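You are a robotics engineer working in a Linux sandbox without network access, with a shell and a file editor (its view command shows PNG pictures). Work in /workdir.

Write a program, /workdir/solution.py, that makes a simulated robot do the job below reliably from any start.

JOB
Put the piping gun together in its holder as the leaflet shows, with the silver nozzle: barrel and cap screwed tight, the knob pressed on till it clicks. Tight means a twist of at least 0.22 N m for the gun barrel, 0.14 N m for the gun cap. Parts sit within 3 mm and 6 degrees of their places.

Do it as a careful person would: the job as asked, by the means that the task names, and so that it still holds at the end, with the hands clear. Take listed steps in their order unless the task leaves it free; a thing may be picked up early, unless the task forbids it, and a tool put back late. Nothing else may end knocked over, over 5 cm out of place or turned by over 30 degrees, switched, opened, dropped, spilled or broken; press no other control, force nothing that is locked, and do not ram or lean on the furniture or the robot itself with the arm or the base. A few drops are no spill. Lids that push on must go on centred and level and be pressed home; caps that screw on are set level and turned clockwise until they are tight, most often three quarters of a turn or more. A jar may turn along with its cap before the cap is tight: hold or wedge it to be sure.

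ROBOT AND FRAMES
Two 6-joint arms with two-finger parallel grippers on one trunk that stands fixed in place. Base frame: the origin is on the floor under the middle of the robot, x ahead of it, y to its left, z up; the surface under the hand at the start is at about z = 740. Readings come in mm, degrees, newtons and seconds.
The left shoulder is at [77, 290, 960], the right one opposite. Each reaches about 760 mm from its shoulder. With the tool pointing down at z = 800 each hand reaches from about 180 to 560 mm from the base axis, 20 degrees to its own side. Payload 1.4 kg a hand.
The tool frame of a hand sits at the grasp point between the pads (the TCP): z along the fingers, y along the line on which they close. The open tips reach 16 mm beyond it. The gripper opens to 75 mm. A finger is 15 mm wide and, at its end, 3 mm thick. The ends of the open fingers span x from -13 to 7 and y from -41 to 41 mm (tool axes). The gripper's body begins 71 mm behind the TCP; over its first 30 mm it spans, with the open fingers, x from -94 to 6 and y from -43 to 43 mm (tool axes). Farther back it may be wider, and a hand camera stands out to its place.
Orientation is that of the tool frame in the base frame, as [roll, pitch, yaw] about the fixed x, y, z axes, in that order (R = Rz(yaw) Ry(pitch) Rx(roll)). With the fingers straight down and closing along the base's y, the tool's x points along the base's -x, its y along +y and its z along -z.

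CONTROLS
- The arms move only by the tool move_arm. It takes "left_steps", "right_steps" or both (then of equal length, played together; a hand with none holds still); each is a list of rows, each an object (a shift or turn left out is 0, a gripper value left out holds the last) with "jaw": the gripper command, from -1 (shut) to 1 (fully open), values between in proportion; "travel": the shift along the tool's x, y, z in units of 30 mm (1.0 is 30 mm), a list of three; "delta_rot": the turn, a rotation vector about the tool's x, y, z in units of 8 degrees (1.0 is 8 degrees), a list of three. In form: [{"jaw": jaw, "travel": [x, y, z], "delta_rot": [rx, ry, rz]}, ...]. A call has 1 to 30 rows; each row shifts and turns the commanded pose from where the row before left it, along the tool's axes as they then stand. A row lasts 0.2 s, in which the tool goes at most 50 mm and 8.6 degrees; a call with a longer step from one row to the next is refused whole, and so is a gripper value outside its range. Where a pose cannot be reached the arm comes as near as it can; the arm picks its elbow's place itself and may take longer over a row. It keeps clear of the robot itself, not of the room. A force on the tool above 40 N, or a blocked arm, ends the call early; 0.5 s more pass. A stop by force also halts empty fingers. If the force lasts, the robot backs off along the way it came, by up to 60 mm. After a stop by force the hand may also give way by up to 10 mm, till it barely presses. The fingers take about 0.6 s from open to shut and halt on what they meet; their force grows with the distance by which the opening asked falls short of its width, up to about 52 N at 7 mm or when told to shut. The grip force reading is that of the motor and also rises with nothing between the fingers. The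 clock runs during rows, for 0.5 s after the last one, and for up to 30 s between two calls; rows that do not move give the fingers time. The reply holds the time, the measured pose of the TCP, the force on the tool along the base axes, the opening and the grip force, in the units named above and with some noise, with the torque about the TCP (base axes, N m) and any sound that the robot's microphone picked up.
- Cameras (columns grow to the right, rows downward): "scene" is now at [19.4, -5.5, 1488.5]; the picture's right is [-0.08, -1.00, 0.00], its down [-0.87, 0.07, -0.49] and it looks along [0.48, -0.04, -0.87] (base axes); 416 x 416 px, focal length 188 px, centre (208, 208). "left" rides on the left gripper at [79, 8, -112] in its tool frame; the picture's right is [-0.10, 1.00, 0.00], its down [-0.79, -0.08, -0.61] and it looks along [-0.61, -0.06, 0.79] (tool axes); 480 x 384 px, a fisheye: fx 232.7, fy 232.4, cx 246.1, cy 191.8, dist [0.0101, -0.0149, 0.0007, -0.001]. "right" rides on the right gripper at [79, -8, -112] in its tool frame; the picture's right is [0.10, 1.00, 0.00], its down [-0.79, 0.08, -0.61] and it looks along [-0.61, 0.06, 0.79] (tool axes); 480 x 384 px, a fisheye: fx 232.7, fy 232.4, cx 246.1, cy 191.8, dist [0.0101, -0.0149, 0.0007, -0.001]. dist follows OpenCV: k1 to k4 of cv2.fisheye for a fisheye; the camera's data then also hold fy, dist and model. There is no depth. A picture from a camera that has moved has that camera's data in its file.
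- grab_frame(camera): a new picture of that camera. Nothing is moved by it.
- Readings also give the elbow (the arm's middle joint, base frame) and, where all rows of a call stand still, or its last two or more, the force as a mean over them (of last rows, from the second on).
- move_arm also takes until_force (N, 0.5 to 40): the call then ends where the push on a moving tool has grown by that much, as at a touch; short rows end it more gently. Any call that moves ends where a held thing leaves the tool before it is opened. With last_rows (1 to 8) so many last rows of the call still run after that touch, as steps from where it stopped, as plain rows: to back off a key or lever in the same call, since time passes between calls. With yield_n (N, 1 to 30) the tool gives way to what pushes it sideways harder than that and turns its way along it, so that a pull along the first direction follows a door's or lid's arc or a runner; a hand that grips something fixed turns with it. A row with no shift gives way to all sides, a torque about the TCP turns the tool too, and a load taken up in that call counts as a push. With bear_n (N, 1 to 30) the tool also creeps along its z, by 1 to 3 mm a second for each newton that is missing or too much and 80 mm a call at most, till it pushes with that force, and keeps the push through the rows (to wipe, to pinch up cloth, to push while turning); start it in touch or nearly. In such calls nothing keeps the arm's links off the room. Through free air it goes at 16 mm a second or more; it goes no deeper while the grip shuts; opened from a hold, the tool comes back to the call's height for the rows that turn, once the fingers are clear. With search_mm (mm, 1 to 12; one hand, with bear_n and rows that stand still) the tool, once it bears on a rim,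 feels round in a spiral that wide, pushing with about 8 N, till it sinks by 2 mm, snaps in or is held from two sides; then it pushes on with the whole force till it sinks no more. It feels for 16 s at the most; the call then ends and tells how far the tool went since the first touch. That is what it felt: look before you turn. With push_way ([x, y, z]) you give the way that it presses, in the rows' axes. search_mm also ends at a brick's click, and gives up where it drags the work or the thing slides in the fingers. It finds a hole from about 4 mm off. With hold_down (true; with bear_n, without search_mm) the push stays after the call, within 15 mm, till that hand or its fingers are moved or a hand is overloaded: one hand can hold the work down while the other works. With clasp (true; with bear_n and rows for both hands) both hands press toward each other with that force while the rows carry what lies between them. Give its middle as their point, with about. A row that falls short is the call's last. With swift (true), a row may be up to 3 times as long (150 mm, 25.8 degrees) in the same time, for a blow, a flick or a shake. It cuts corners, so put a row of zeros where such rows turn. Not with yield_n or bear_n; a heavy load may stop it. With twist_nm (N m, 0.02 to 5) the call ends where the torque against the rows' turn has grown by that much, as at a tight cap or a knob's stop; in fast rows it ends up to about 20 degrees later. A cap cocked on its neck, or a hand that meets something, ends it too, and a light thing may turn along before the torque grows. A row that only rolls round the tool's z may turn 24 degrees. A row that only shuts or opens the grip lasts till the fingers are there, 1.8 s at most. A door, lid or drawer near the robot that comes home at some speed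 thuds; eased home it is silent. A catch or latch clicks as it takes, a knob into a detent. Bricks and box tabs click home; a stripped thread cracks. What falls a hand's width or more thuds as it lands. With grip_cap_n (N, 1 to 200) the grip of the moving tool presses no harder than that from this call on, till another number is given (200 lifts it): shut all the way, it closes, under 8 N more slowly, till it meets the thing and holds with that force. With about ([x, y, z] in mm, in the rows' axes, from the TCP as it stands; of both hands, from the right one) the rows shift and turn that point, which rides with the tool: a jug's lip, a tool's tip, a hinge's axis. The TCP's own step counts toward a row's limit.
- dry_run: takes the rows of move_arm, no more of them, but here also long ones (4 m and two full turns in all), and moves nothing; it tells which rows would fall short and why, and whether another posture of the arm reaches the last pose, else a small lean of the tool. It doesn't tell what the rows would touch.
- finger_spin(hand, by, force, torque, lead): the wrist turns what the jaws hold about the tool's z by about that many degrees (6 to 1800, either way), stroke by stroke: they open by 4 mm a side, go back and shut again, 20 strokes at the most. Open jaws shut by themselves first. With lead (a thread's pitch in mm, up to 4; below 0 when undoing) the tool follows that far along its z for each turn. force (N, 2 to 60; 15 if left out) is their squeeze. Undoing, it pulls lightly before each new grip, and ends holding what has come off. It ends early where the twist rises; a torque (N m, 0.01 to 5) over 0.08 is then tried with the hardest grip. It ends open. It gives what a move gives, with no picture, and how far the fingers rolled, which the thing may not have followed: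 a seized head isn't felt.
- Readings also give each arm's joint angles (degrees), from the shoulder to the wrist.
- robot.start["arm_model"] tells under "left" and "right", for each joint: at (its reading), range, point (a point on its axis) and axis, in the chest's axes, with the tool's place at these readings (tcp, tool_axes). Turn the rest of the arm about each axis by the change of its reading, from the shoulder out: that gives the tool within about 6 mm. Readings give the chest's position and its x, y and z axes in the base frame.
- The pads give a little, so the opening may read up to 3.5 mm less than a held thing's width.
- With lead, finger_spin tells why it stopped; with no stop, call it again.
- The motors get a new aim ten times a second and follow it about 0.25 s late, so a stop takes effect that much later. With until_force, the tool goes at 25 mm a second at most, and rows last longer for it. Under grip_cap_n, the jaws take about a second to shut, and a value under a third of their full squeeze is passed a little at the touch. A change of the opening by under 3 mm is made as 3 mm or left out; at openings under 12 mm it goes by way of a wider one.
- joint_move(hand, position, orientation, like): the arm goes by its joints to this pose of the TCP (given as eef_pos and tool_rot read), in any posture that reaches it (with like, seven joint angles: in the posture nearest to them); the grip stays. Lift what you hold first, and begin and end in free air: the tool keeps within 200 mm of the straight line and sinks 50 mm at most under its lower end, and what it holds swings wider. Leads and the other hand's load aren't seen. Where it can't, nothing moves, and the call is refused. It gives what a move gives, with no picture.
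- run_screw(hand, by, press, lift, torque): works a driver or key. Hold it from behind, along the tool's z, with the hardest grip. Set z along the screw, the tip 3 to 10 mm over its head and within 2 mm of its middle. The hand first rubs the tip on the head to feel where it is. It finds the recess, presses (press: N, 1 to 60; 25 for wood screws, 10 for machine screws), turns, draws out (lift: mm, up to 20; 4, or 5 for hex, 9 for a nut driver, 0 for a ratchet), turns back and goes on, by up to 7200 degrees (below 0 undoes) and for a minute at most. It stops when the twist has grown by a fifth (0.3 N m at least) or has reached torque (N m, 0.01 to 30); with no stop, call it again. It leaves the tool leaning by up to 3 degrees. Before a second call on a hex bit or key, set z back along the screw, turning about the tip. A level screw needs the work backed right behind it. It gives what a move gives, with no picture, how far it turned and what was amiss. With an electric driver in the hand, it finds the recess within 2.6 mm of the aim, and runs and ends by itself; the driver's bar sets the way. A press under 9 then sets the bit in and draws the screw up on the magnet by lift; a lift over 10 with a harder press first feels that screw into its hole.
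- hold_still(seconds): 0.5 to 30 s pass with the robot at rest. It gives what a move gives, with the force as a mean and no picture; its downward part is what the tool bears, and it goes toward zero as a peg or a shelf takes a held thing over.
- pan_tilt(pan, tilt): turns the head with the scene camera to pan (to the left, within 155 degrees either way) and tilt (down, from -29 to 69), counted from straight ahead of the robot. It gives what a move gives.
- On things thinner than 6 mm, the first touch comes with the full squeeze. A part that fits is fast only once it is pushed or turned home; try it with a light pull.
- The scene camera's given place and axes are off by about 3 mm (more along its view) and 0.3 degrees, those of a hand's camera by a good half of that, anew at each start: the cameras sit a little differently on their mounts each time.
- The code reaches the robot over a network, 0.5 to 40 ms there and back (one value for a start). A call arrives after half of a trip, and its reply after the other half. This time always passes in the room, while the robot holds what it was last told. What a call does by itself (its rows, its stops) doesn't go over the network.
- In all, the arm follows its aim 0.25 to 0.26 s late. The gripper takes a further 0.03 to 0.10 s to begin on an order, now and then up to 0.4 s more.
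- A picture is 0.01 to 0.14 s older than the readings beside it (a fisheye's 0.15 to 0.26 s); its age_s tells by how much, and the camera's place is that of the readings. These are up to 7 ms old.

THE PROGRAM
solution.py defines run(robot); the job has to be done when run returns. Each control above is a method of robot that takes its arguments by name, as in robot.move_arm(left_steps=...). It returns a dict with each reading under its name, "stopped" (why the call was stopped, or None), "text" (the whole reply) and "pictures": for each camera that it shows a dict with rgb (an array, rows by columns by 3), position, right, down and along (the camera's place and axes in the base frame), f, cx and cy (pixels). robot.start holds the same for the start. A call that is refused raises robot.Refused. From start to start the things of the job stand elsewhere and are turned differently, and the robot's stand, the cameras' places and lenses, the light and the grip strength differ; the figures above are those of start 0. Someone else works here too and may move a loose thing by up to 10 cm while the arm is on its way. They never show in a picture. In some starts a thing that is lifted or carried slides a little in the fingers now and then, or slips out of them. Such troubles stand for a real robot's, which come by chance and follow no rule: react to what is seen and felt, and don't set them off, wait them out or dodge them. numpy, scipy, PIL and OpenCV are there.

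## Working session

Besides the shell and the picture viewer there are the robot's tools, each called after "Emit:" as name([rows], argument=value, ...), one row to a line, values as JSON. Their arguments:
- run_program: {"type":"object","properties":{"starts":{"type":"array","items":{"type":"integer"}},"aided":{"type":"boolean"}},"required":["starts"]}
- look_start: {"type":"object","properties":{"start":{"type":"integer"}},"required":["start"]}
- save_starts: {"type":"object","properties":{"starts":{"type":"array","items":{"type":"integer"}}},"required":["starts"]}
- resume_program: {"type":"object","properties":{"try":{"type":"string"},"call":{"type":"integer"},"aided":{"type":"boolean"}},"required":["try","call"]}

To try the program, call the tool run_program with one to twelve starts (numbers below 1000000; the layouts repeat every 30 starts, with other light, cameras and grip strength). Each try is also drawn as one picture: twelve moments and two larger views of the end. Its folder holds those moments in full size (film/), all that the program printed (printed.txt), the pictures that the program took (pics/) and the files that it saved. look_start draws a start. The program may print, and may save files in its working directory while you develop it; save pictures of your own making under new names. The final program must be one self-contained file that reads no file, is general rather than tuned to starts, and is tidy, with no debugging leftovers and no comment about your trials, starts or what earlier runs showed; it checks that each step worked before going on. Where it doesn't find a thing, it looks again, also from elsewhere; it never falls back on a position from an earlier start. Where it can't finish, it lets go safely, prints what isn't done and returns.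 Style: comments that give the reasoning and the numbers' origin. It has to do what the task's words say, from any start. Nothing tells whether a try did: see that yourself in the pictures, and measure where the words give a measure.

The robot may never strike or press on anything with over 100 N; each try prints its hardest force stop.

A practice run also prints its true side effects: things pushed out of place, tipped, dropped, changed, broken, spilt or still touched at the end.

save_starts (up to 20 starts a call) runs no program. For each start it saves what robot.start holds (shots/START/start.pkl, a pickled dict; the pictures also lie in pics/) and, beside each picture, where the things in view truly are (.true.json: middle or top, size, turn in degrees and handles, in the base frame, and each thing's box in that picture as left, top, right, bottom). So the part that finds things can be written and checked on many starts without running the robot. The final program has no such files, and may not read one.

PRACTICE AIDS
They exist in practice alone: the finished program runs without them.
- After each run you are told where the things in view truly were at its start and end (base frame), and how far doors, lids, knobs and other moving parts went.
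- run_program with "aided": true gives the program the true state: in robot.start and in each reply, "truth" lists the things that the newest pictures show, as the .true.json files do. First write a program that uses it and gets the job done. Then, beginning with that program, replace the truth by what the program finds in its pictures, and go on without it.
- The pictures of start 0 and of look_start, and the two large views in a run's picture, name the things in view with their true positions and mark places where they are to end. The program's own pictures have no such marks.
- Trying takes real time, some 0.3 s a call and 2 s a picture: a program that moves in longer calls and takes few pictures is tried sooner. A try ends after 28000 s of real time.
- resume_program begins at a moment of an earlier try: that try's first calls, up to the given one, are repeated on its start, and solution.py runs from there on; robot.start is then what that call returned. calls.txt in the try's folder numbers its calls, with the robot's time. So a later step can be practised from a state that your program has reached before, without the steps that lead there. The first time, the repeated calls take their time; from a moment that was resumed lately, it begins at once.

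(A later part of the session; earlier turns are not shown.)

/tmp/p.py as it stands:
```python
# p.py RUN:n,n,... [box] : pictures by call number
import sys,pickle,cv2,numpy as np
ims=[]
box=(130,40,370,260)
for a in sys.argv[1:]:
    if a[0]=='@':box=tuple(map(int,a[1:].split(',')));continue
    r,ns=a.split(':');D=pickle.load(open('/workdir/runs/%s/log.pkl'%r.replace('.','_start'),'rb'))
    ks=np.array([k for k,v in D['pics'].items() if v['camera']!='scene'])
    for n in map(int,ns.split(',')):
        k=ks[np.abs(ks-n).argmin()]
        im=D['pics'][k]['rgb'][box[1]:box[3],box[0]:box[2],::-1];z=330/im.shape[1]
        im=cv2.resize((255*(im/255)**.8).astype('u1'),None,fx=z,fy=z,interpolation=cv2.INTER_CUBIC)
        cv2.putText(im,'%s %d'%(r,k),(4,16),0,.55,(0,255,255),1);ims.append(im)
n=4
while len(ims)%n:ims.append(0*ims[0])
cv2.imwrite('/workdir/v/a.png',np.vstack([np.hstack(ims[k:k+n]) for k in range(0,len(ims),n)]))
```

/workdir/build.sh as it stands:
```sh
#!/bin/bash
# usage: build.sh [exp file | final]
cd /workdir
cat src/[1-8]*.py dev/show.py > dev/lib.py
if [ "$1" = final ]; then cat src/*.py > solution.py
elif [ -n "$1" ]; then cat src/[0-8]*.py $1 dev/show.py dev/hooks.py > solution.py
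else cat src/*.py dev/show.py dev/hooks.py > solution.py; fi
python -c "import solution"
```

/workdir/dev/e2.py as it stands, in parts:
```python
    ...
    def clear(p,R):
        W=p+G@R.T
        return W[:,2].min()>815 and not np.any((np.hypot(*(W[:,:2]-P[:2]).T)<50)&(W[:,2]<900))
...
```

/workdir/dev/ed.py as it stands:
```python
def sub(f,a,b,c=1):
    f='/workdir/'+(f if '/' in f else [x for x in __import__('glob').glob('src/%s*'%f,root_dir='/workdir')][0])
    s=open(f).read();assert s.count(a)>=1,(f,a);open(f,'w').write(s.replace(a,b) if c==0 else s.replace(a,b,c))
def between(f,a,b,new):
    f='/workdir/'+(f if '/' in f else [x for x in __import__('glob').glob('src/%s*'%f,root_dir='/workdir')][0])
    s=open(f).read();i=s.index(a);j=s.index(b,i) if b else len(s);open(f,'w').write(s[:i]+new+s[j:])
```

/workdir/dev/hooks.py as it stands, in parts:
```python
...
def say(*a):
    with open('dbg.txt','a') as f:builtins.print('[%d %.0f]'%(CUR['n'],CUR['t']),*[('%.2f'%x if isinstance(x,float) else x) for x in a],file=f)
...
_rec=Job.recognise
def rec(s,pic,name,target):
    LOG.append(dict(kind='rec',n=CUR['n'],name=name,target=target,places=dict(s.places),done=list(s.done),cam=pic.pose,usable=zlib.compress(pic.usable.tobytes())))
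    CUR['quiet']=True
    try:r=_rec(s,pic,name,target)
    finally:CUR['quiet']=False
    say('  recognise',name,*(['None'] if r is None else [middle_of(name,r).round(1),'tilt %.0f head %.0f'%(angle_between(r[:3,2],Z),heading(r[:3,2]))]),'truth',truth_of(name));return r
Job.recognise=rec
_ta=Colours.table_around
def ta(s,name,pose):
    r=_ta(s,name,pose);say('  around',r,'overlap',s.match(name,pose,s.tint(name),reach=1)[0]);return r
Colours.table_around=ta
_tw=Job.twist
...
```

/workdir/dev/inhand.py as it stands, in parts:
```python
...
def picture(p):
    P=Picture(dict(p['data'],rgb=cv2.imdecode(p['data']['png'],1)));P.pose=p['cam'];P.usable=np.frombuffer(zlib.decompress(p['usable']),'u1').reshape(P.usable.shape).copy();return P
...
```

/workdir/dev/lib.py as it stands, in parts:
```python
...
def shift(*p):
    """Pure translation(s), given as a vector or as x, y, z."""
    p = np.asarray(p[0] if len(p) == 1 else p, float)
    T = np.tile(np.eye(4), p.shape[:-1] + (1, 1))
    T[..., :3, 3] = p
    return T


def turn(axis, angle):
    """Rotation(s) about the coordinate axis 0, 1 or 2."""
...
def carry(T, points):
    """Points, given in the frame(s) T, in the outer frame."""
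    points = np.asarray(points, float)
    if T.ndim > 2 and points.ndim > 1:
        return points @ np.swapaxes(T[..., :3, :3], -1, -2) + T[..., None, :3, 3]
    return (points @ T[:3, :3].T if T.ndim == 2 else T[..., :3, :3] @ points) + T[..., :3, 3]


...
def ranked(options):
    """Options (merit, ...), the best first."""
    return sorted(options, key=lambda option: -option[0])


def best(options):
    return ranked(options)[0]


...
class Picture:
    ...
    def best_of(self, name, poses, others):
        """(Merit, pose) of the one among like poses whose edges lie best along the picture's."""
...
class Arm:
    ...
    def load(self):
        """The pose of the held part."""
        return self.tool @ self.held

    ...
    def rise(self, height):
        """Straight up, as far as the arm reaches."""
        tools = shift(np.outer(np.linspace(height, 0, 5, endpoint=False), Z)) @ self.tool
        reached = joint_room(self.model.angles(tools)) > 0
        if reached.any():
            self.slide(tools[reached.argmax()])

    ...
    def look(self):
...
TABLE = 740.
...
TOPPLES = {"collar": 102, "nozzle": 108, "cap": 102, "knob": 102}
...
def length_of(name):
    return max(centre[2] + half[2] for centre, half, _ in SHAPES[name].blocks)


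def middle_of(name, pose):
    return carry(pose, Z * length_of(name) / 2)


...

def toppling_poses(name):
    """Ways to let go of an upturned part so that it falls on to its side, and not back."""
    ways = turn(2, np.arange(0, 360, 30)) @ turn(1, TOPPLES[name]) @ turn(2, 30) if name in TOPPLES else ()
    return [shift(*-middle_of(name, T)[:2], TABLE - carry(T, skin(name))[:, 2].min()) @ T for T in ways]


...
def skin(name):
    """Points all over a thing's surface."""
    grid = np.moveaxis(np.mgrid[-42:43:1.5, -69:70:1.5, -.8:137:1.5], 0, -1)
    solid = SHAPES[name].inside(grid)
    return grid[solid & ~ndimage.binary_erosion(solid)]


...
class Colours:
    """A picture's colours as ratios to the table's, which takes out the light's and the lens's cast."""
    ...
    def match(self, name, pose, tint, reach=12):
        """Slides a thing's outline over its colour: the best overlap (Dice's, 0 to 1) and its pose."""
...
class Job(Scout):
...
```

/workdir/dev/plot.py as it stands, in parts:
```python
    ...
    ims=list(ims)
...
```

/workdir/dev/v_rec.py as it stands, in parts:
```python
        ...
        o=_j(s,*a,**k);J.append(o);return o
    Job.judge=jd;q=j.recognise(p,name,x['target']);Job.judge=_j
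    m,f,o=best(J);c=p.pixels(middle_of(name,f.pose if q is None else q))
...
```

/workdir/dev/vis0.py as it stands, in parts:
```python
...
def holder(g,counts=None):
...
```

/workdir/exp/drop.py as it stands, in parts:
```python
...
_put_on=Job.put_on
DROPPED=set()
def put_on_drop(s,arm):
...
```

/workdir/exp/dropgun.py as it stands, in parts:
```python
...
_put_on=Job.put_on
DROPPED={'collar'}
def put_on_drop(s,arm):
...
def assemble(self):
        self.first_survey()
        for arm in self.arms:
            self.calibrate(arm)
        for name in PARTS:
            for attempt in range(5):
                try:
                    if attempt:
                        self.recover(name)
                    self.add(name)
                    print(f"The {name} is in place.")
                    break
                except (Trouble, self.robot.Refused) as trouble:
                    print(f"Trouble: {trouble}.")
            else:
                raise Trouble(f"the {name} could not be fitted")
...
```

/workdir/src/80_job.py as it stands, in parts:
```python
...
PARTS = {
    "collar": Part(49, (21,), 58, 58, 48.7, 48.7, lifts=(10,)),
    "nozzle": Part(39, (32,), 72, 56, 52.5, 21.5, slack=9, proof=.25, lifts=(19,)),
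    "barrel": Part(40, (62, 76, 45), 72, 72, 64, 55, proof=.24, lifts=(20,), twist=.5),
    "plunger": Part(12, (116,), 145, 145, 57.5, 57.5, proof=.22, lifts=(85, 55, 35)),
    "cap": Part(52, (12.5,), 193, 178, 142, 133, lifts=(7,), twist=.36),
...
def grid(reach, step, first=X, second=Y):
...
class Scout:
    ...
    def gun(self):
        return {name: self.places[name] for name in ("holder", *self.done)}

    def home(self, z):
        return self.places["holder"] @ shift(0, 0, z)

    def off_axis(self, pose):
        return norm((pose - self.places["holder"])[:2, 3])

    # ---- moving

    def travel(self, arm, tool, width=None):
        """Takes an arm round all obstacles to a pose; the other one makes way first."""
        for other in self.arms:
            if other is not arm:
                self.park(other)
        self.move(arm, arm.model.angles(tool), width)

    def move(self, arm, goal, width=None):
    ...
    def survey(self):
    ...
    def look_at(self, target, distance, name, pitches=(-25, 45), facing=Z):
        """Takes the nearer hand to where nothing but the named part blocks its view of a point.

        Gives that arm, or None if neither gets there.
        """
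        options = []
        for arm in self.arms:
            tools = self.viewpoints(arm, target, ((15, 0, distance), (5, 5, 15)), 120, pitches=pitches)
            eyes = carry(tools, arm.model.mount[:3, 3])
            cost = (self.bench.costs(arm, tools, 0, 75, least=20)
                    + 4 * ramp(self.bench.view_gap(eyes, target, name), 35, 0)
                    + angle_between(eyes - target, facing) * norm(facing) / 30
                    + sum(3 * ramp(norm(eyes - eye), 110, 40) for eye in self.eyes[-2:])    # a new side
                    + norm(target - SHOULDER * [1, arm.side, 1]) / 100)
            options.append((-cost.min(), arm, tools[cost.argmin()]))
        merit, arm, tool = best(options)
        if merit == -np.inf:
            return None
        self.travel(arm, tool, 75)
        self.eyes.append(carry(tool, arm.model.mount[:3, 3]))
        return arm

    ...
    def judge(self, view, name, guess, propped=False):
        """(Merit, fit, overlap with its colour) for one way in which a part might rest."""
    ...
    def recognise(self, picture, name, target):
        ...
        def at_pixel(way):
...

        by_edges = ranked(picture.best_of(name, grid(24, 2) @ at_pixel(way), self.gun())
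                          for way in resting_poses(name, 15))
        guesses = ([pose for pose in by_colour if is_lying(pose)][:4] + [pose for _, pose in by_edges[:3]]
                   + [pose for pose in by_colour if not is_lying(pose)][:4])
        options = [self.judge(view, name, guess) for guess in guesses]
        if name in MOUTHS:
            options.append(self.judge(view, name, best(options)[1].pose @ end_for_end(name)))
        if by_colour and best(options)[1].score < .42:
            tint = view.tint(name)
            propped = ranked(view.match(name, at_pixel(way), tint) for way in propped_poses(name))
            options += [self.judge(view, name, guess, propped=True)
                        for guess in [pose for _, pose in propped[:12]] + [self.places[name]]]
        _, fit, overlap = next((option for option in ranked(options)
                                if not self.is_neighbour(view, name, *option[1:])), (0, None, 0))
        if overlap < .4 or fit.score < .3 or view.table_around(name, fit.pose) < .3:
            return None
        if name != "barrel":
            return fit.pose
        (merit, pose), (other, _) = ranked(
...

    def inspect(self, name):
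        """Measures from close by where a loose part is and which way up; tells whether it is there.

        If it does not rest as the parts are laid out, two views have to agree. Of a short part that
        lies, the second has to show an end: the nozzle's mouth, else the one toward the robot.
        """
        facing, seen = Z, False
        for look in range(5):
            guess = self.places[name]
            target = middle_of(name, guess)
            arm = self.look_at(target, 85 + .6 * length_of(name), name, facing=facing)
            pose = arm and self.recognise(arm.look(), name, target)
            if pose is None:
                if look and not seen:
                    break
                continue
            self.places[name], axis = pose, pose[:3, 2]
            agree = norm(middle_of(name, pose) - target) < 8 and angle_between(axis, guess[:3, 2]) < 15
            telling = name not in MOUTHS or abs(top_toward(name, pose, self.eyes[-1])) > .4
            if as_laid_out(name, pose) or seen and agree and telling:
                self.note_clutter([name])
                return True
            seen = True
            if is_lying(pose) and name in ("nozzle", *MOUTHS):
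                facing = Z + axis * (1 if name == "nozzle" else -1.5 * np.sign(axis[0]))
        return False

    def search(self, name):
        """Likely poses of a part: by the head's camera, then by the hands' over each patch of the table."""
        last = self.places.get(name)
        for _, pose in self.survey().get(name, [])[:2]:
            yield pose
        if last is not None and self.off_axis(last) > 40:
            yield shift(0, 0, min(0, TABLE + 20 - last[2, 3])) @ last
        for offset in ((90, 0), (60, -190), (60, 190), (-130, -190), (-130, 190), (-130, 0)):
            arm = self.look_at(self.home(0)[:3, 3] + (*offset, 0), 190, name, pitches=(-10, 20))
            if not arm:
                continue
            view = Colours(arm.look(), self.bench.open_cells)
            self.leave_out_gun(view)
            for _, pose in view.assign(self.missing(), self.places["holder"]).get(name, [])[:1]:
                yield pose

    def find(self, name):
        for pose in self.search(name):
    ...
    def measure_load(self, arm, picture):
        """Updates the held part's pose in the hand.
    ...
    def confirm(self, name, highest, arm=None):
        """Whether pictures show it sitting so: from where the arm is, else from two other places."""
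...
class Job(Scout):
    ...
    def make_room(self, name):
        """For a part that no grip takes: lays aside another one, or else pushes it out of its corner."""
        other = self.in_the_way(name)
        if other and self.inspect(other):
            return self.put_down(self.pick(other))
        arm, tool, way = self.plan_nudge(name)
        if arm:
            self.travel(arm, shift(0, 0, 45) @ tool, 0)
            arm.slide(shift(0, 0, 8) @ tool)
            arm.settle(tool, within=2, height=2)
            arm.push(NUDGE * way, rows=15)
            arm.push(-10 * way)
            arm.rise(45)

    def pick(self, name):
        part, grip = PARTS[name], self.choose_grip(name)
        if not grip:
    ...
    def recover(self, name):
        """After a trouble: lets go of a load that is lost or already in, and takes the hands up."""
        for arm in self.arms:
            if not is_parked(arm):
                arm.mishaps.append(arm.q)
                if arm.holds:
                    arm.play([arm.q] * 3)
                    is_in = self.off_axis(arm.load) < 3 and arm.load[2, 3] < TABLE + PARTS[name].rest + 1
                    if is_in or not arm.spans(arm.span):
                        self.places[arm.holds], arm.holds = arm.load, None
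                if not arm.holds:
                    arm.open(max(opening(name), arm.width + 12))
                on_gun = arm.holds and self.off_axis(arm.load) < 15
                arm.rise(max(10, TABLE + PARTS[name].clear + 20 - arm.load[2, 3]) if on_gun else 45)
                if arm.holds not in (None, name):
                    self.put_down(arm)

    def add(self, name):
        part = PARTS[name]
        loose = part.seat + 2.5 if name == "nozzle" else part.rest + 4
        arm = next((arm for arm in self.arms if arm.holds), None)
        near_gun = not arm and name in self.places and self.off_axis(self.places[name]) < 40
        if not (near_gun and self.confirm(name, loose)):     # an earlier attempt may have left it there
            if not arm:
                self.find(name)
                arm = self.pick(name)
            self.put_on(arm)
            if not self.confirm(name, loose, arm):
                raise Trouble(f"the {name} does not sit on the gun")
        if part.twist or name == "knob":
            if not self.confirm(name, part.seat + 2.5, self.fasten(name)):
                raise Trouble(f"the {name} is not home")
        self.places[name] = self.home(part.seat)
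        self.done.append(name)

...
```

View /workdir/v/a.png

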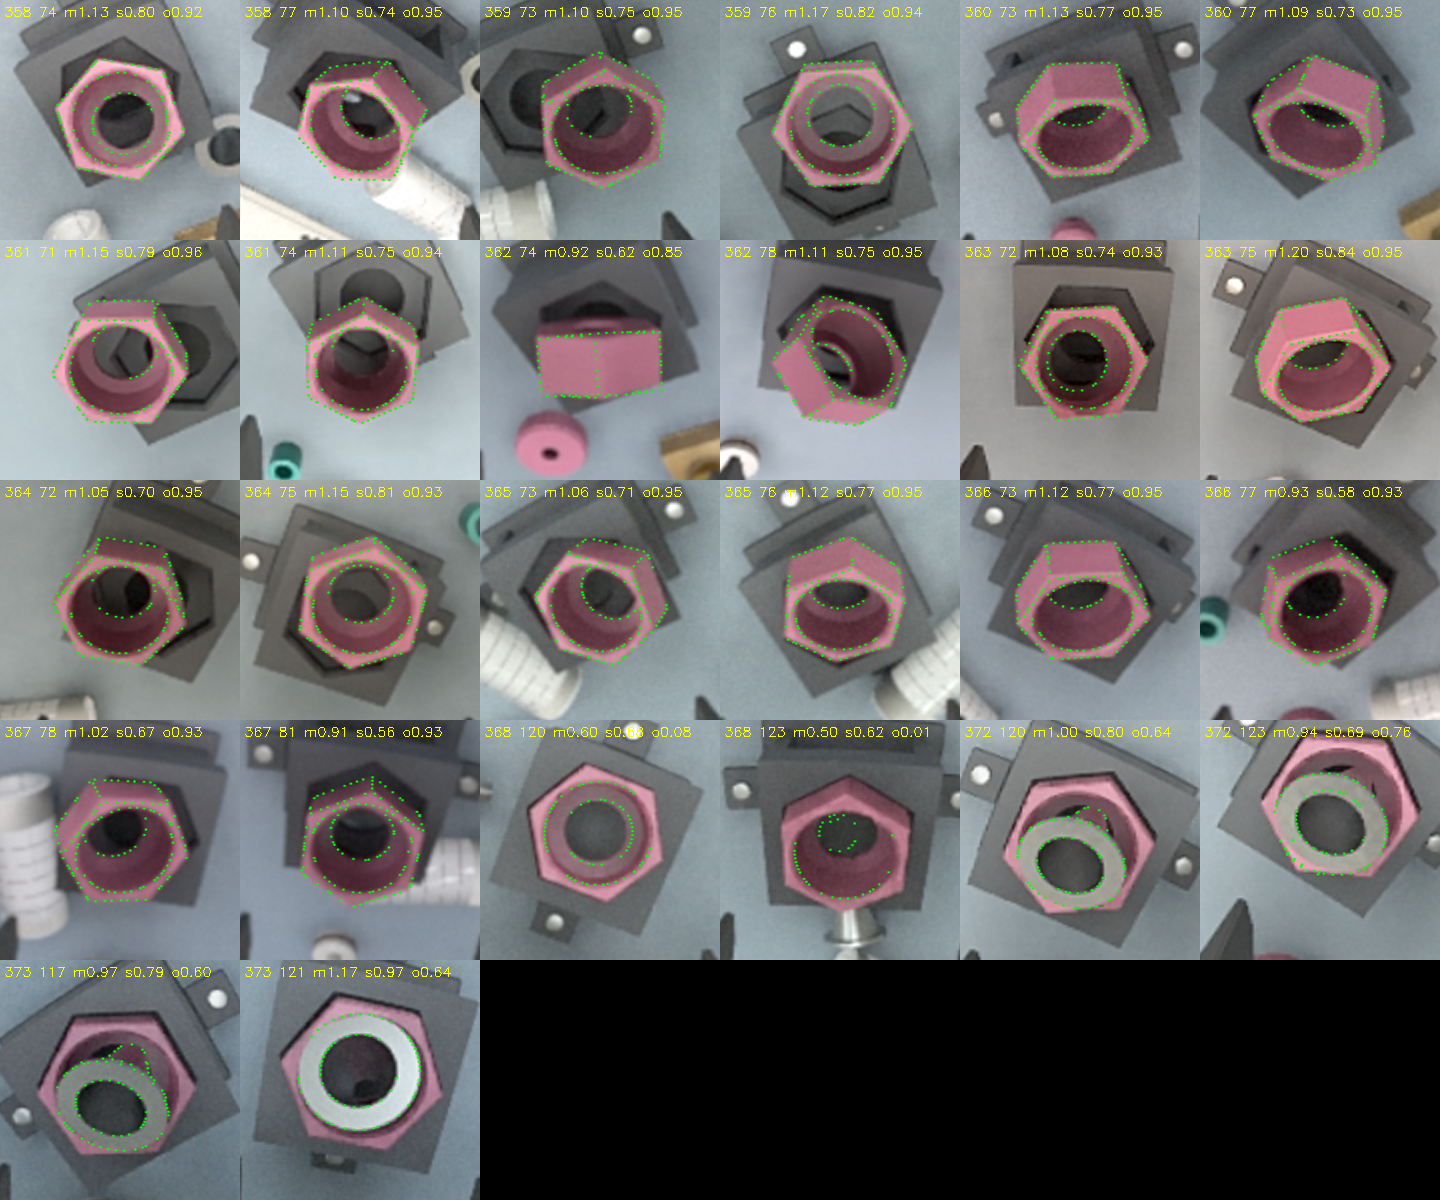

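```bash
cd /workdir && time python dev/t_perch.py "x['name'] not in('collar','nozzle')"
```

```text
366 168 barrel m0.31 s0.37 o0.12 [412.   8. 843.] tilt 30 head 149 | ([298.0, 68.0, 760.0], 90) 6s
366 171 barrel m0.53 s0.60 o0.09 [425.  26. 840.] tilt 27 head 87 | ([298.0, 68.0, 760.0], 90) 6s
366 374 plunger m0.84 s0.54 o0.83 [439.  -4. 851.] tilt 156 head 2 | ([260.0, -84.0, 752.0], 95) 30s
366 378 plunger m0.68 s0.37 o0.85 [434. -21. 852.] tilt 138 head -85 | ([260.0, -84.0, 752.0], 95) 30s
366 652 sleeve m0.35 s0.47 o0.00 [454.  19. 933.] tilt 76 head 114 | ([532.0, 8.0, 751.0], 180) 12s
366 655 sleeve m0.53 s0.65 o0.00 [412.   2. 927.] tilt 145 head -89 | ([532.0, 8.0, 751.0], 180) 12s
366 744 knob m0.17 s0.29 o0.00 [405.   4. 943.] tilt 66 head -145 | ([357.0, 143.0, 752.0], 180) 7s
366 748 knob m0.51 s0.27 o0.71 [422.  45. 946.] tilt 139 head -115 | ([357.0, 143.0, 752.0], 180) 7s
369 294 plunger m0.62 s0.38 o0.74 [421.  47. 841.] tilt 142 head -62 | None 29s
369 297 plunger m0.87 s0.58 o0.83 [450.  35. 851.] tilt 142 head -63 | None 28s
370 148 barrel m0.60 s0.68 o0.10 [425. -61. 841.] tilt 30 head -121 | None 5s
370 151 barrel m0.38 s0.44 o0.11 [433. -51. 827.] tilt 136 head 4 | None 5s
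370 361 plunger m0.76 s0.46 o0.84 [434. -57. 868.] tilt 149 head 91 | None 29s
370 364 plunger m0.96 s0.62 o0.91 [426. -58. 860.] tilt 171 head 7 | None 29s
370 508 cap m0.70 s0.79 o0.06 [427. -84. 961.] tilt 106 head 61 | None 15s
370 716 sleeve m0.44 s0.35 o0.43 [450. -35. 909.] tilt 37 head 16 | None 12s
370 720 sleeve m0.19 s0.31 o0.00 [461. -58. 912.] tilt 137 head -109 | None 12s
370 813 knob m0.60 s0.38 o0.69 [399. -70. 945.] tilt 142 head -8 | None 6s
370 816 knob m0.25 s0.35 o0.03 [412. -40. 935.] tilt 175 head 154 | None 7s
371 153 barrel m0.37 s0.44 o0.10 [424. -12. 842.] tilt 153 head 11 | None 6s
371 157 barrel m0.36 s0.44 o0.08 [429.  21. 853.] tilt 139 head -64 | None 6s
371 355 plunger m0.68 s0.41 o0.79 [450. -13. 854.] tilt 152 head -1 | None 29s
371 358 plunger m0.69 s0.38 o0.84 [432.  -3. 865.] tilt 149 head 83 | None 28s
real	3m0.567s
user	5m54.282s
sys	0m0.365s
```

View /workdir/v/a.png

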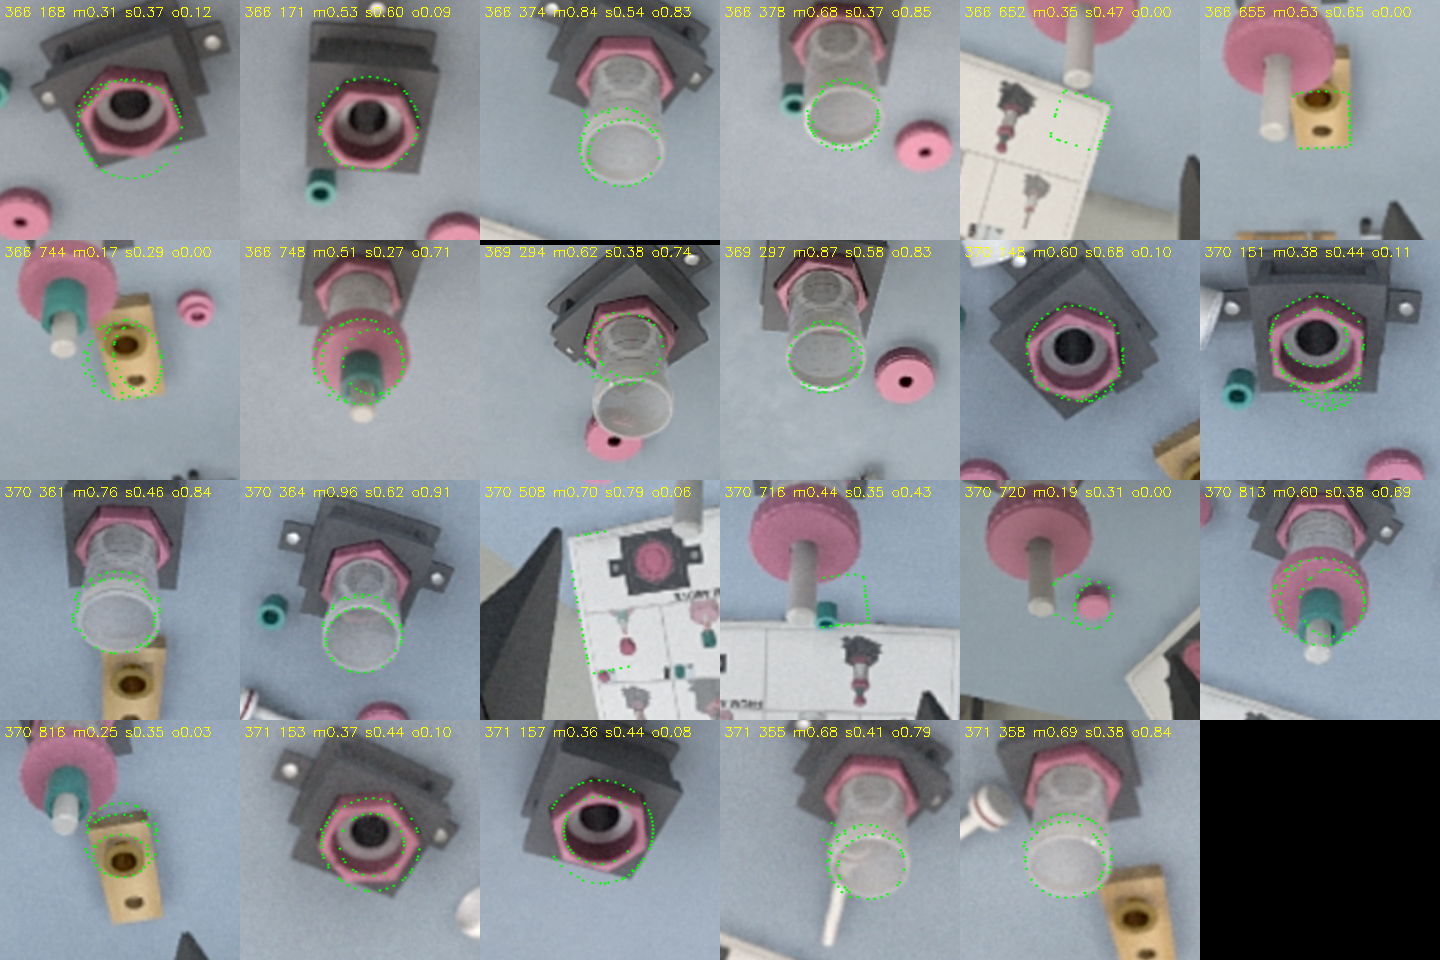

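```bash
cd /workdir && cp -r src /tmp/src_v2b && PYTHONPATH=dev python - <<'E'
from ed import *
between('60','def toppling_poses','@cache','''def poised(name, way, height=0):
    """A part in that attitude, its middle over the origin and its lowest point so high over the table."""
    return shift(*-middle_of(name, way)[:2], TABLE + height - carry(way, skin(name))[:, 2].min()) @ way


def toppling_poses(name):
    """Ways to let go of an upturned part so that it falls on to its side, and not back."""
    ways = turn(2, np.arange(0, 360, 30)) @ turn(1, TOPPLES[name]) @ turn(2, 30) if name in TOPPLES else ()
    return [poised(name, way) for way in ways]


def propped_poses(name, heights, steepest=180):
    """Ways in which a fallen part may lean against something, some 15 degrees apart."""
    return [poised(name, turn(2, a) @ turn(1, tilt), z) for tilt in range(0, steepest + 1, 15)
            for a in np.linspace(0, 360, 1 + int(24 * np.sin(np.radians(tilt))), endpoint=False)
            for z in heights]


''')
sub('80','''        if by_colour and best(options)[1].score < .42:
            tint = view.tint(name)
            propped = ranked(view.match(name, at_pixel(way), tint) for way in propped_poses(name))
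''','''        if by_colour and best(options)[1].score < .42:       # it may lie on the nozzle block, 20 high
            tint = view.tint(name)
            propped = ranked(view.match(name, at_pixel(way), tint) for way in propped_poses(name, (0, 20)))
''')
sub('80','''    def inspect(self, name):''','''    def recognise_on_gun(self, picture, name):
        """The pose of a part that has dropped on to the gun and stays there askew, or None."""
        view, part = Colours(picture, self.bench.open_cells), PARTS[name]
        steepest = 45 if length_of(name) > 50 else 180       # a long part that leans more falls off
        spots = shift(*self.places["holder"][:2, 3], 0) @ grid(26, 2)
        by_edges = ranked(picture.best_of(name, spots @ way @ turn(2, spin), self.gun())
                          for way in propped_poses(name, np.arange(part.rest, part.clear + 4, 6), steepest)
                          for spin in (range(0, 60, 15) if name == "collar" else (0,)))
        _, fit, overlap = best(self.judge(view, name, guess, propped=True)
                               for guess in [pose for _, pose in by_edges[:12]] + [self.places[name]])
        # So free a fit finds some edges on the gun itself, hence the higher bar.
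        return fit.pose if overlap > .4 and fit.score > part.proof + .15 else None

    def inspect(self, name):''')
sub('80','''        facing, seen = Z, False
''','''        facing, seen = Z, False
        recognise = self.recognise_on_gun if self.is_near_gun(name) else self.recognise
''')
sub('80','self.recognise(arm.look(), name, target)','recognise(arm.look(), name)')
sub('80','''    # ---- moving
''','''    def is_near_gun(self, name):
        """Whether the part was last seen or let go over the holder."""
        return name in self.places and self.off_axis(self.places[name]) < 40

    # ---- moving
''')
between('80','    def search(self, name):','        for offset in','''    def search(self, name):
        """Likely poses of a part: by the head's camera, where it last was, and by the hands' cameras."""
        last, on_gun = self.places.get(name), self.home(PARTS[name].clear)
        if self.is_near_gun(name):
            last = None
            yield on_gun
        for _, pose in self.survey().get(name, [])[:2]:
            yield pose
        if last is not None:
            yield shift(0, 0, min(0, TABLE + 20 - last[2, 3])) @ last
''')
sub('80','''.get(name, [])[:1]:
                yield pose
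''','''.get(name, [])[:1]:
                yield pose
        yield on_gun
''')
sub('80','''        if merit == -np.inf:
            return None
        self.travel(arm, tool, 75)''','''        if merit == -np.inf:
            return self.look_at(target, distance + 50, name, pitches, facing) if distance < 120 else None
        self.travel(arm, tool, 75)''')
sub('80','''        Gives that arm, or None if neither gets there.''','''        Gives that arm, or None if neither gets there, not even a little farther off.''')
sub('80','''        arm.rise(45)
        self.measure_load(arm, arm.look())
        return arm
''','''        self.lift(arm)
        self.measure_load(arm, arm.look())
        return arm

    def lift(self, arm):
        """Takes the hand up, and with it a load that is on the gun till that is clear."""
        on_gun = arm.holds and self.off_axis(arm.load) < 15
        arm.rise(max(10, TABLE + PARTS[arm.holds].clear + 20 - arm.load[2, 3]) if on_gun else 45)
''')
sub('80','''                on_gun = arm.holds and self.off_axis(arm.load) < 15
                arm.rise(max(10, TABLE + PARTS[name].clear + 20 - arm.load[2, 3]) if on_gun else 45)
''','''                self.lift(arm)
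''')
sub('80','''        near_gun = not arm and name in self.places and self.off_axis(self.places[name]) < 40
        if not (near_gun and self.confirm(name, loose)):     # an earlier attempt may have left it there
''','''        # An earlier attempt may have left it on the gun.
        if arm or not (self.is_near_gun(name) and self.confirm(name, loose)):
''')
E
grep -n "def recognise(" -A14 src/80_job.py
```

```text
306:    def recognise(self, picture, name, target):
307-        """The pose of a loose part near a point, if its edges, its colour and its surroundings agree."""
308-        view = Colours(picture, self.bench.open_cells)
309-        self.leave_out_gun(view)
310-        by_colour = [pose for _, pose in ranked(way for ways in view.patches(name, 10) for way in ways)
311-                     if norm(middle_of(name, pose) - target) < 80]
312-        pixel = picture.pixels(middle_of(name, by_colour[0]) if by_colour else target)
313-
314-        def at_pixel(way):
315-            middle = middle_of(name, way)
316-            return shift(picture.on_level(pixel, middle[2]) - middle) @ way
317-
318-        by_edges = ranked(picture.best_of(name, grid(24, 2) @ at_pixel(way), self.gun())
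319-                          for way in resting_poses(name, 15))
320-        guesses = ([pose for pose in by_colour if is_lying(pose)][:4] + [pose for _, pose in by_edges[:3]]
```

```bash
cd /workdir && PYTHONPATH=dev python - <<'E'
from ed import *
sub('80','''    def recognise(self, picture, name, target):
        """The pose of a loose part near a point, if its edges, its colour and its surroundings agree."""
        view = Colours(picture, self.bench.open_cells)
''','''    def recognise(self, picture, name):
        """The pose of a loose part near its supposed place, if edges, colour and surroundings agree."""
        view, target = Colours(picture, self.bench.open_cells), middle_of(name, self.places[name])
''')
sub('dev/hooks.py','''def rec(s,pic,name,target):
''','''def rec(s,pic,name,_rec=_rec):
    target=middle_of(name,s.places[name])
''')
sub('dev/hooks.py','r=_rec(s,pic,name,target)','r=_rec(s,pic,name)')
sub('dev/hooks.py','Job.recognise=rec','''Job.recognise=rec
_rog=Job.recognise_on_gun
def rog(s,pic,name):
    say('  on gun?');return rec(s,pic,name,_rog)
Job.recognise_on_gun=rog''')
sub('dev/t_rec4.py',"j.recognise(p,name,x['target'])","j.recognise(p,name)")
sub('dev/v_rec.py',"j.recognise(p,name,x['target'])","j.recognise(p,name)")
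sub('exp/dropgun.py',"DROPPED={'collar'}","DROPPED=set()")
sub('exp/dropgun.py',"range(5)","range(7)")
E
./build.sh exp/dropgun.py; awk 'length>108{print FILENAME": "FNR}' src/*.py
```

```text
(no output)
```

Emit:
run_program(starts=[358,359,362,364,369,372], aided=true)

```text
start 358: the program ran to its end; ended at 1381 s after 684 calls; force stops 0; side effects: pg barrel on the floor; picture: runs/058_start358/film.png
truly, at the start (base frame, mm): gun collar middle [269.0, -77.0, 752.0], turned 138.0 degrees; round nozzle middle [345.0, -41.0, 757.0], turned -8.0 degrees; gun plunger middle [396.0, -402.0, 807.0], turned 6.0 degrees; dose sleeve middle [382.0, -334.0, 751.0], turned 83.0 degrees; gun barrel middle [462.0, 23.0, 760.0], turned 84.0 degrees; gun cap middle [433.0, -209.0, 749.0], turned -121.0 degrees; gun knob middle [288.0, -266.0, 752.0], turned 22.0 degrees; star nozzle middle [375.0, 54.0, 762.0], turned -90.0 degrees; nozzle block middle [375.0, 90.0, 750.0], turned -90.0 degrees; leaflet middle [653.0, -105.0, 873.0], turned -97.0 degrees
truly, at the end (base frame, mm): gun collar middle [385.0, -99.0, 802.0], turned 90.0 degrees; round nozzle middle [384.0, -100.0, 778.0], turned 16.0 degrees; gun plunger middle [396.0, -402.0, 807.0], turned 6.0 degrees; dose sleeve middle [382.0, -334.0, 751.0], turned 83.0 degrees; gun barrel middle [812.0, -587.0, 20.0], turned 153.0 degrees; gun cap middle [433.0, -209.0, 749.0], turned -121.0 degrees; gun knob middle [288.0, -266.0, 752.0], turned 22.0 degrees; thumb nut middle [280.0, 535.0, 748.0], turned -90.0 degrees; thumb nut middle [280.0, 475.0, 748.0], turned -90.0 degrees; mill crank middle [290.0, 390.0, 749.0], turned 0.0 degrees; long shaft roller middle [403.0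, 432.0, 770.0], turned 16.0 degrees; roller rest middle [445.0, 455.0, 747.0], turned -90.0 degrees; short shaft roller middle [487.0, 455.0, 770.0], turned 1.0 degrees; flour drawer middle [315.0, 820.0, 761.0], turned -90.0 degrees
71 Trouble: test drop of the collar at 13.
146 Trouble: test drop of the nozzle at 12.
186 Trouble: test drop of the barrel at 24.
266 Trouble: the barrel is nowhere to be seen.
348 Trouble: the barrel is nowhere to be seen.
431 Trouble: the barrel is nowhere to be seen.
509 Trouble: the barrel is nowhere to be seen.
585 Trouble: the barrel is nowhere to be seen.
680 Trouble: the barrel is nowhere to be seen.
680 Stopped: the barrel could not be fitted.
684 Not done: barrel, plunger, cap, sleeve, knob.

start 359: the program ran to its end; ended at 2392 s after 1290 calls; force stops 1, the hardest at 40 N; side effects: none; picture: runs/058_start359/film.png
truly, at the start (base frame, mm): gun collar middle [227.0, 260.0, 752.0], turned 168.0 degrees; round nozzle middle [269.0, 63.0, 757.0], turned 25.0 degrees; gun plunger middle [260.0, 172.0, 807.0], turned -2.0 degrees; dose sleeve middle [559.0, 140.0, 751.0], turned 56.0 degrees; gun barrel middle [457.0, 24.0, 760.0], turned -99.0 degrees; gun cap middle [448.0, -89.0, 749.0], turned 115.0 degrees; gun knob middle [519.0, -64.0, 752.0], turned -170.0 degrees; star nozzle middle [375.0, 254.0, 762.0], turned -90.0 degrees; nozzle block middle [375.0, 290.0, 750.0], turned -90.0 degrees; mill crank middle [290.0, 590.0, 749.0], turned 0.0 degrees; leaflet middle [704.0, 21.0, 873.0], turned -95.0 degrees
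truly, at the end (base frame, mm): gun collar middle [385.0, 100.0, 802.0], turned -152.0 degrees; gun plunger middle [385.0, 100.0, 865.0], turned 83.0 degrees; dose sleeve middle [337.0, 553.0, 751.0], turned -44.0 degrees; gun barrel middle [385.0, 100.0, 840.0], turned -164.0 degrees; gun cap middle [385.0, 100.0, 882.0], turned -128.0 degrees; gun knob middle [519.0, -64.0, 752.0], turned -170.0 degrees; mill crank middle [290.0, 590.0, 749.0], turned 0.0 degrees; thumb nut middle [280.0, 675.0, 748.0], turned -90.0 degrees; long shaft roller middle [403.0, 632.0, 770.0], turned 16.0 degrees; thumb nut middle [280.0, 735.0, 748.0], turned -90.0 degrees; nozzle block middle [375.0, 290.0, 750.0], turned -90.0 degrees; star nozzle middle [375.0, 254.0, 762.0], turned -90.0 degrees; roller rest middle [445.0, 655.0, 747.0], turned -90.0 degrees; short shaft roller middle [487.0, 655.0, 770.0], turned 1.0 degrees
56 Trouble: the collar is no longer there.
92 Trouble: the collar was where no grip takes it.
107 Trouble: the collar was where no grip takes it.
130 Trouble: test drop of the collar at 21.
204 Trouble: test drop of the nozzle at 19.
272 Trouble: test drop of the barrel at 19.
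492 Trouble: test drop of the plunger at 20.
551 Trouble: the plunger has to be taken anew.
636 Trouble: test drop of the cap at 9.
668 Trouble: stopped in row 3 (right hand): the force on the tool passed its limit at 40 N (the readings are from after the stop); the commanded pose is now the measured one.
716 Trouble: the cap has to be taken anew.
758 Trouble: the cap has to be taken anew.
798 Trouble: the cap has to be taken anew.
1002 Trouble: test drop of the sleeve at 5.
1049 Trouble: the sleeve is nowhere to be seen.
1095 Trouble: the sleeve is nowhere to be seen.
1141 Trouble: the sleeve is nowhere to be seen.
1187 Trouble: the sleeve is nowhere to be seen.
1237 Trouble: the sleeve is nowhere to be seen.
1285 Trouble: the sleeve is nowhere to be seen.
1285 Stopped: the sleeve could not be fitted.
1290 Not done: sleeve, knob.

start 362: the program ran to its end; ended at 2211 s after 1011 calls; force stops 0; side effects: pg plunger on the floor; picture: runs/058_start362/film.png
truly, at the start (base frame, mm): gun collar middle [373.0, -8.0, 752.0], turned 73.0 degrees; round nozzle middle [576.0, 298.0, 757.0], turned -15.0 degrees; gun plunger middle [437.0, -147.0, 807.0], turned 70.0 degrees; dose sleeve middle [283.0, -126.0, 751.0], turned -35.0 degrees; gun barrel middle [360.0, 206.0, 760.0], turned -125.0 degrees; gun cap middle [573.0, 93.0, 749.0], turned -10.0 degrees; gun knob middle [370.0, -184.0, 752.0], turned -70.0 degrees; mill crank middle [390.0, 490.0, 749.0], turned 0.0 degrees; thumb nut middle [380.0, 575.0, 748.0], turned -90.0 degrees; thumb nut middle [380.0, 635.0, 748.0], turned -90.0 degrees; long shaft roller middle [503.0, 532.0, 770.0], turned 16.0 degrees; roller rest middle [545.0, 555.0, 747.0], turned -90.0 degrees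; short shaft roller middle [587.0, 555.0, 770.0], turned 1.0 degrees; nozzle block middle [475.0, 190.0, 750.0], turned -90.0 degrees; star nozzle middle [475.0, 154.0, 762.0], turned -90.0 degrees
truly, at the end (base frame, mm): gun collar middle [485.0, 0.0, 802.0], turned 28.0 degrees; gun plunger middle [371.0, -203.0, 12.0], turned 167.0 degrees; dose sleeve middle [283.0, -126.0, 751.0], turned -35.0 degrees; gun barrel middle [485.0, 0.0, 840.0], turned 142.0 degrees; gun cap middle [573.0, 93.0, 749.0], turned -10.0 degrees; gun knob middle [370.0, -184.0, 752.0], turned -70.0 degrees; thumb nut middle [380.0, 575.0, 748.0], turned -90.0 degrees; mill crank middle [390.0, 490.0, 749.0], turned 0.0 degrees; thumb nut middle [380.0, 635.0, 748.0], turned -90.0 degrees; long shaft roller middle [503.0, 532.0, 770.0], turned 16.0 degrees; roller rest middle [545.0, 555.0, 747.0], turned -90.0 degrees; short shaft roller middle [587.0, 555.0, 770.0], turned 1.0 degrees
64 Trouble: test drop of the collar at 17.
141 Trouble: test drop of the nozzle at 24.
268 Trouble: test drop of the barrel at 19.
494 Trouble: test drop of the plunger at 23.
579 Trouble: the plunger is nowhere to be seen.
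658 Trouble: the plunger is nowhere to be seen.
738 Trouble: the plunger is nowhere to be seen.
838 Trouble: the plunger is nowhere to be seen.
904 Trouble: the plunger is nowhere to be seen.
1007 Trouble: the plunger is nowhere to be seen.
1007 Stopped: the plunger could not be fitted.
1011 Not done: plunger, cap, sleeve, knob.

start 364: the program ran to its end; ended at 1791 s after 1046 calls; force stops 0; side effects: none; picture: runs/058_start364/film.png
truly, at the start (base frame, mm): gun collar middle [294.0, 83.0, 752.0], turned -58.0 degrees; round nozzle middle [525.0, 166.0, 757.0], turned -180.0 degrees; gun plunger middle [583.0, 40.0, 807.0], turned 57.0 degrees; dose sleeve middle [365.0, 102.0, 751.0], turned -136.0 degrees; gun barrel middle [399.0, -90.0, 760.0], turned -151.0 degrees; gun cap middle [542.0, -197.0, 749.0], turned 71.0 degrees; gun knob middle [311.0, -234.0, 752.0], turned -17.0 degrees; star nozzle middle [425.0, 204.0, 762.0], turned -90.0 degrees; nozzle block middle [425.0, 240.0, 750.0], turned -90.0 degrees
truly, at the end (base frame, mm): gun collar middle [435.0, 50.0, 802.0], turned -90.0 degrees; gun plunger middle [435.0, 50.0, 865.0], turned 86.0 degrees; dose sleeve middle [365.0, 102.0, 751.0], turned -136.0 degrees; gun barrel middle [435.0, 50.0, 840.0], turned -77.0 degrees; gun cap middle [722.0, -149.0, 749.0], turned 32.0 degrees; gun knob middle [311.0, -234.0, 752.0], turned -17.0 degrees; mill crank middle [340.0, 540.0, 749.0], turned 0.0 degrees; thumb nut middle [330.0, 625.0, 748.0], turned -90.0 degrees; thumb nut middle [330.0, 685.0, 748.0], turned -90.0 degrees; long shaft roller middle [453.0, 582.0, 770.0], turned 16.0 degrees; roller rest middle [495.0, 605.0, 747.0], turned -90.0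 degrees; short shaft roller middle [537.0, 605.0, 770.0], turned 1.0 degrees; nozzle block middle [425.0, 240.0, 750.0], turned -90.0 degrees; star nozzle middle [425.0, 204.0, 762.0], turned -90.0 degrees
65 Trouble: test drop of the collar at 24.
142 Trouble: test drop of the nozzle at 16.
166 Trouble: stopped in row 4 (left hand): the held thing left the tool; the commanded pose is now the measured one.
191 Trouble: test drop of the barrel at 17.
306 Trouble: the barrel is nowhere to be seen.
405 Trouble: the barrel is nowhere to be seen.
653 Trouble: the barrel does not go in.
868 Trouble: test drop of the plunger at 2.
952 Trouble: test drop of the cap at 16.
979 Trouble: the cap was where no grip takes it.
991 Trouble: the cap was where no grip takes it.
1003 Trouble: the cap was where no grip takes it.
1015 Trouble: the cap was where no grip takes it.
1030 Trouble: the cap was where no grip takes it.
1042 Trouble: the cap was where no grip takes it.
1042 Stopped: the cap could not be fitted.
1046 Not done: cap, sleeve, knob.

start 369: the program ran to its end; ended at 1812 s after 1179 calls; force stops 0; side effects: none; picture: runs/058_start369/film.png
truly, at the start (base frame, mm): gun collar middle [326.0, 135.0, 752.0], turned -37.0 degrees; round nozzle middle [478.0, 406.0, 757.0], turned -23.0 degrees; gun plunger middle [591.0, 44.0, 807.0], turned -58.0 degrees; dose sleeve middle [279.0, -107.0, 751.0], turned 172.0 degrees; gun barrel middle [349.0, 249.0, 760.0], turned -102.0 degrees; gun cap middle [519.0, -56.0, 749.0], turned 168.0 degrees; gun knob middle [282.0, -25.0, 752.0], turned -149.0 degrees; star nozzle middle [425.0, 204.0, 762.0], turned -90.0 degrees; nozzle block middle [425.0, 240.0, 750.0], turned -90.0 degrees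; mill crank middle [340.0, 540.0, 749.0], turned 0.0 degrees; long shaft roller middle [453.0, 582.0, 770.0], turned 16.0 degrees
truly, at the end (base frame, mm): gun collar middle [435.0, 50.0, 802.0], turned 28.0 degrees; gun plunger middle [310.0, 62.0, 752.0], turned -97.0 degrees; dose sleeve middle [431.0, 46.0, 902.0], turned -138.0 degrees; gun barrel middle [435.0, 50.0, 840.0], turned -176.0 degrees; gun cap middle [435.0, 50.0, 882.0], turned -19.0 degrees; gun knob middle [432.0, 49.0, 925.0], turned -34.0 degrees; mill crank middle [340.0, 540.0, 749.0], turned 0.0 degrees; thumb nut middle [330.0, 625.0, 748.0], turned -90.0 degrees; thumb nut middle [330.0, 685.0, 748.0], turned -90.0 degrees; long shaft roller middle [453.0, 582.0, 770.0], turned 16.0 degrees; roller rest middle [495.0, 605.0, 747.0], turned -90.0 degrees; nozzle block middle [425.0, 240.0, 750.0], turned -90.0 degrees; short shaft roller middle [537.0, 605.0, 770.0], turned 1.0 degrees; star nozzle middle [425.0, 204.0, 762.0], turned -90.0 degrees
67 Trouble: test drop of the collar at 20.
151 Trouble: test drop of the nozzle at 8.
178 Trouble: test drop of the barrel at 12.
390 Trouble: test drop of the plunger at 15.
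421 Trouble: test drop of the cap at 21.
474 Trouble: the cap has to be taken anew.
709 Trouble: test drop of the sleeve at 7.
785 Trouble: the knob is no longer there.
809 Trouble: test drop of the knob at 9.
862 Trouble: the knob has to be taken anew.
946 Trouble: the knob does not click.
1027 Trouble: the knob does not click.
1094 Trouble: the knob does not sit on the gun.
1175 Trouble: the knob does not click.
1175 Stopped: the knob could not be fitted.
1179 Not done: knob.

start 372: the program ran to its end; ended at 1455 s after 957 calls; force stops 0; side effects: none; picture: runs/058_start372/film.png
truly, at the start (base frame, mm): gun collar middle [298.0, 280.0, 752.0], turned -179.0 degrees; round nozzle middle [524.0, 332.0, 757.0], turned 36.0 degrees; gun plunger middle [314.0, -278.0, 807.0], turned -164.0 degrees; dose sleeve middle [484.0, -53.0, 751.0], turned -48.0 degrees; gun barrel middle [302.0, 60.0, 760.0], turned 152.0 degrees; gun cap middle [564.0, 88.0, 749.0], turned 85.0 degrees; gun knob middle [383.0, -219.0, 752.0], turned 55.0 degrees; mill crank middle [340.0, 540.0, 749.0], turned 0.0 degrees; thumb nut middle [330.0, 625.0, 748.0], turned -90.0 degrees; long shaft roller middle [453.0, 582.0, 770.0], turned 16.0 degrees; thumb nut middle [330.0, 685.0, 748.0], turned -90.0 degrees; nozzle block middle [425.0, 240.0, 750.0], turned -90.0 degrees; star nozzle middle [425.0, 204.0, 762.0], turned -90.0 degrees; roller rest middle [495.0, 605.0, 747.0], turned -90.0 degrees; short shaft roller middle [537.0, 605.0, 770.0], turned 1.0 degrees
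truly, at the end (base frame, mm): gun collar middle [435.0, 50.0, 802.0], turned -152.0 degrees; dose sleeve middle [434.0, 50.0, 902.0], turned 97.0 degrees; gun barrel middle [435.0, 50.0, 840.0], turned -153.0 degrees; gun cap middle [435.0, 50.0, 882.0], turned 114.0 degrees; gun knob middle [434.0, 50.0, 935.0], turned 178.0 degrees; mill crank middle [340.0, 540.0, 749.0], turned 0.0 degrees; thumb nut middle [330.0, 625.0, 748.0], turned -90.0 degrees; thumb nut middle [330.0, 685.0, 748.0], turned -90.0 degrees; long shaft roller middle [453.0, 582.0, 770.0], turned 16.0 degrees; roller rest middle [495.0, 605.0, 747.0], turned -90.0 degrees; short shaft roller middle [537.0, 605.0, 770.0], turned 1.0 degrees; nozzle block middle [425.0, 240.0, 750.0], turned -90.0 degrees; star nozzle middle [425.0, 204.0, 762.0], turned -90.0 degrees
65 Trouble: test drop of the collar at 9.
94 Trouble: test drop of the nozzle at 9.
127 Trouble: test drop of the barrel at 3.
301 Trouble: test drop of the plunger at 4.
367 Trouble: the plunger has to be taken anew.
476 Trouble: test drop of the cap at 12.
533 Trouble: the cap has to be taken anew.
742 Trouble: test drop of the sleeve at 17.
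828 Trouble: test drop of the knob at 17.
880 Trouble: the knob has to be taken anew.
957 The piping gun is put together.
```

```bash
cd /workdir && awk '/DROP plunger/{f=1} f' runs/058_start369/dbg.txt | grep -v "^\[[0-9 ]*\]    \." | head -16 | cut -c1-200; python /tmp/p.py @90,0,400,262 058.369:396,399,427,430
```

```text
[389 608] DROP plunger [-15.  -0. 159.] r 14.79
[390 610] < put_on TROUBLE test drop of the plunger at 15
[390 610] < add TROUBLE test drop of the plunger at 15
[390 610] PRINT Trouble: test drop of the plunger at 15.
[390 610] > recover plunger
[394 614] > add plunger
[394 614] SNAP 
[394 614] > confirm plunger 61.50
[397 619]   fit holder 0.73 d [-0.07  0.69 -0.09  0.07  0.03  0.03] mid [436.4  58.1 768.8] tilt 0.1 
[397 619]   fit plunger 0.56 d [-0.05  0.1   0.   -0.01  0.06  0.  ] mid [436.4  57.6 865. ] tilt 0.1 [421.0, 51.0, 952.0] yaw -77.0 tilt 0
[397 619] < confirm True
[397 619] PRINT The plunger is in place.
[397 619] > add cap
[397 619] SNAP 
[397 619] > find cap
[397 619] > survey
```

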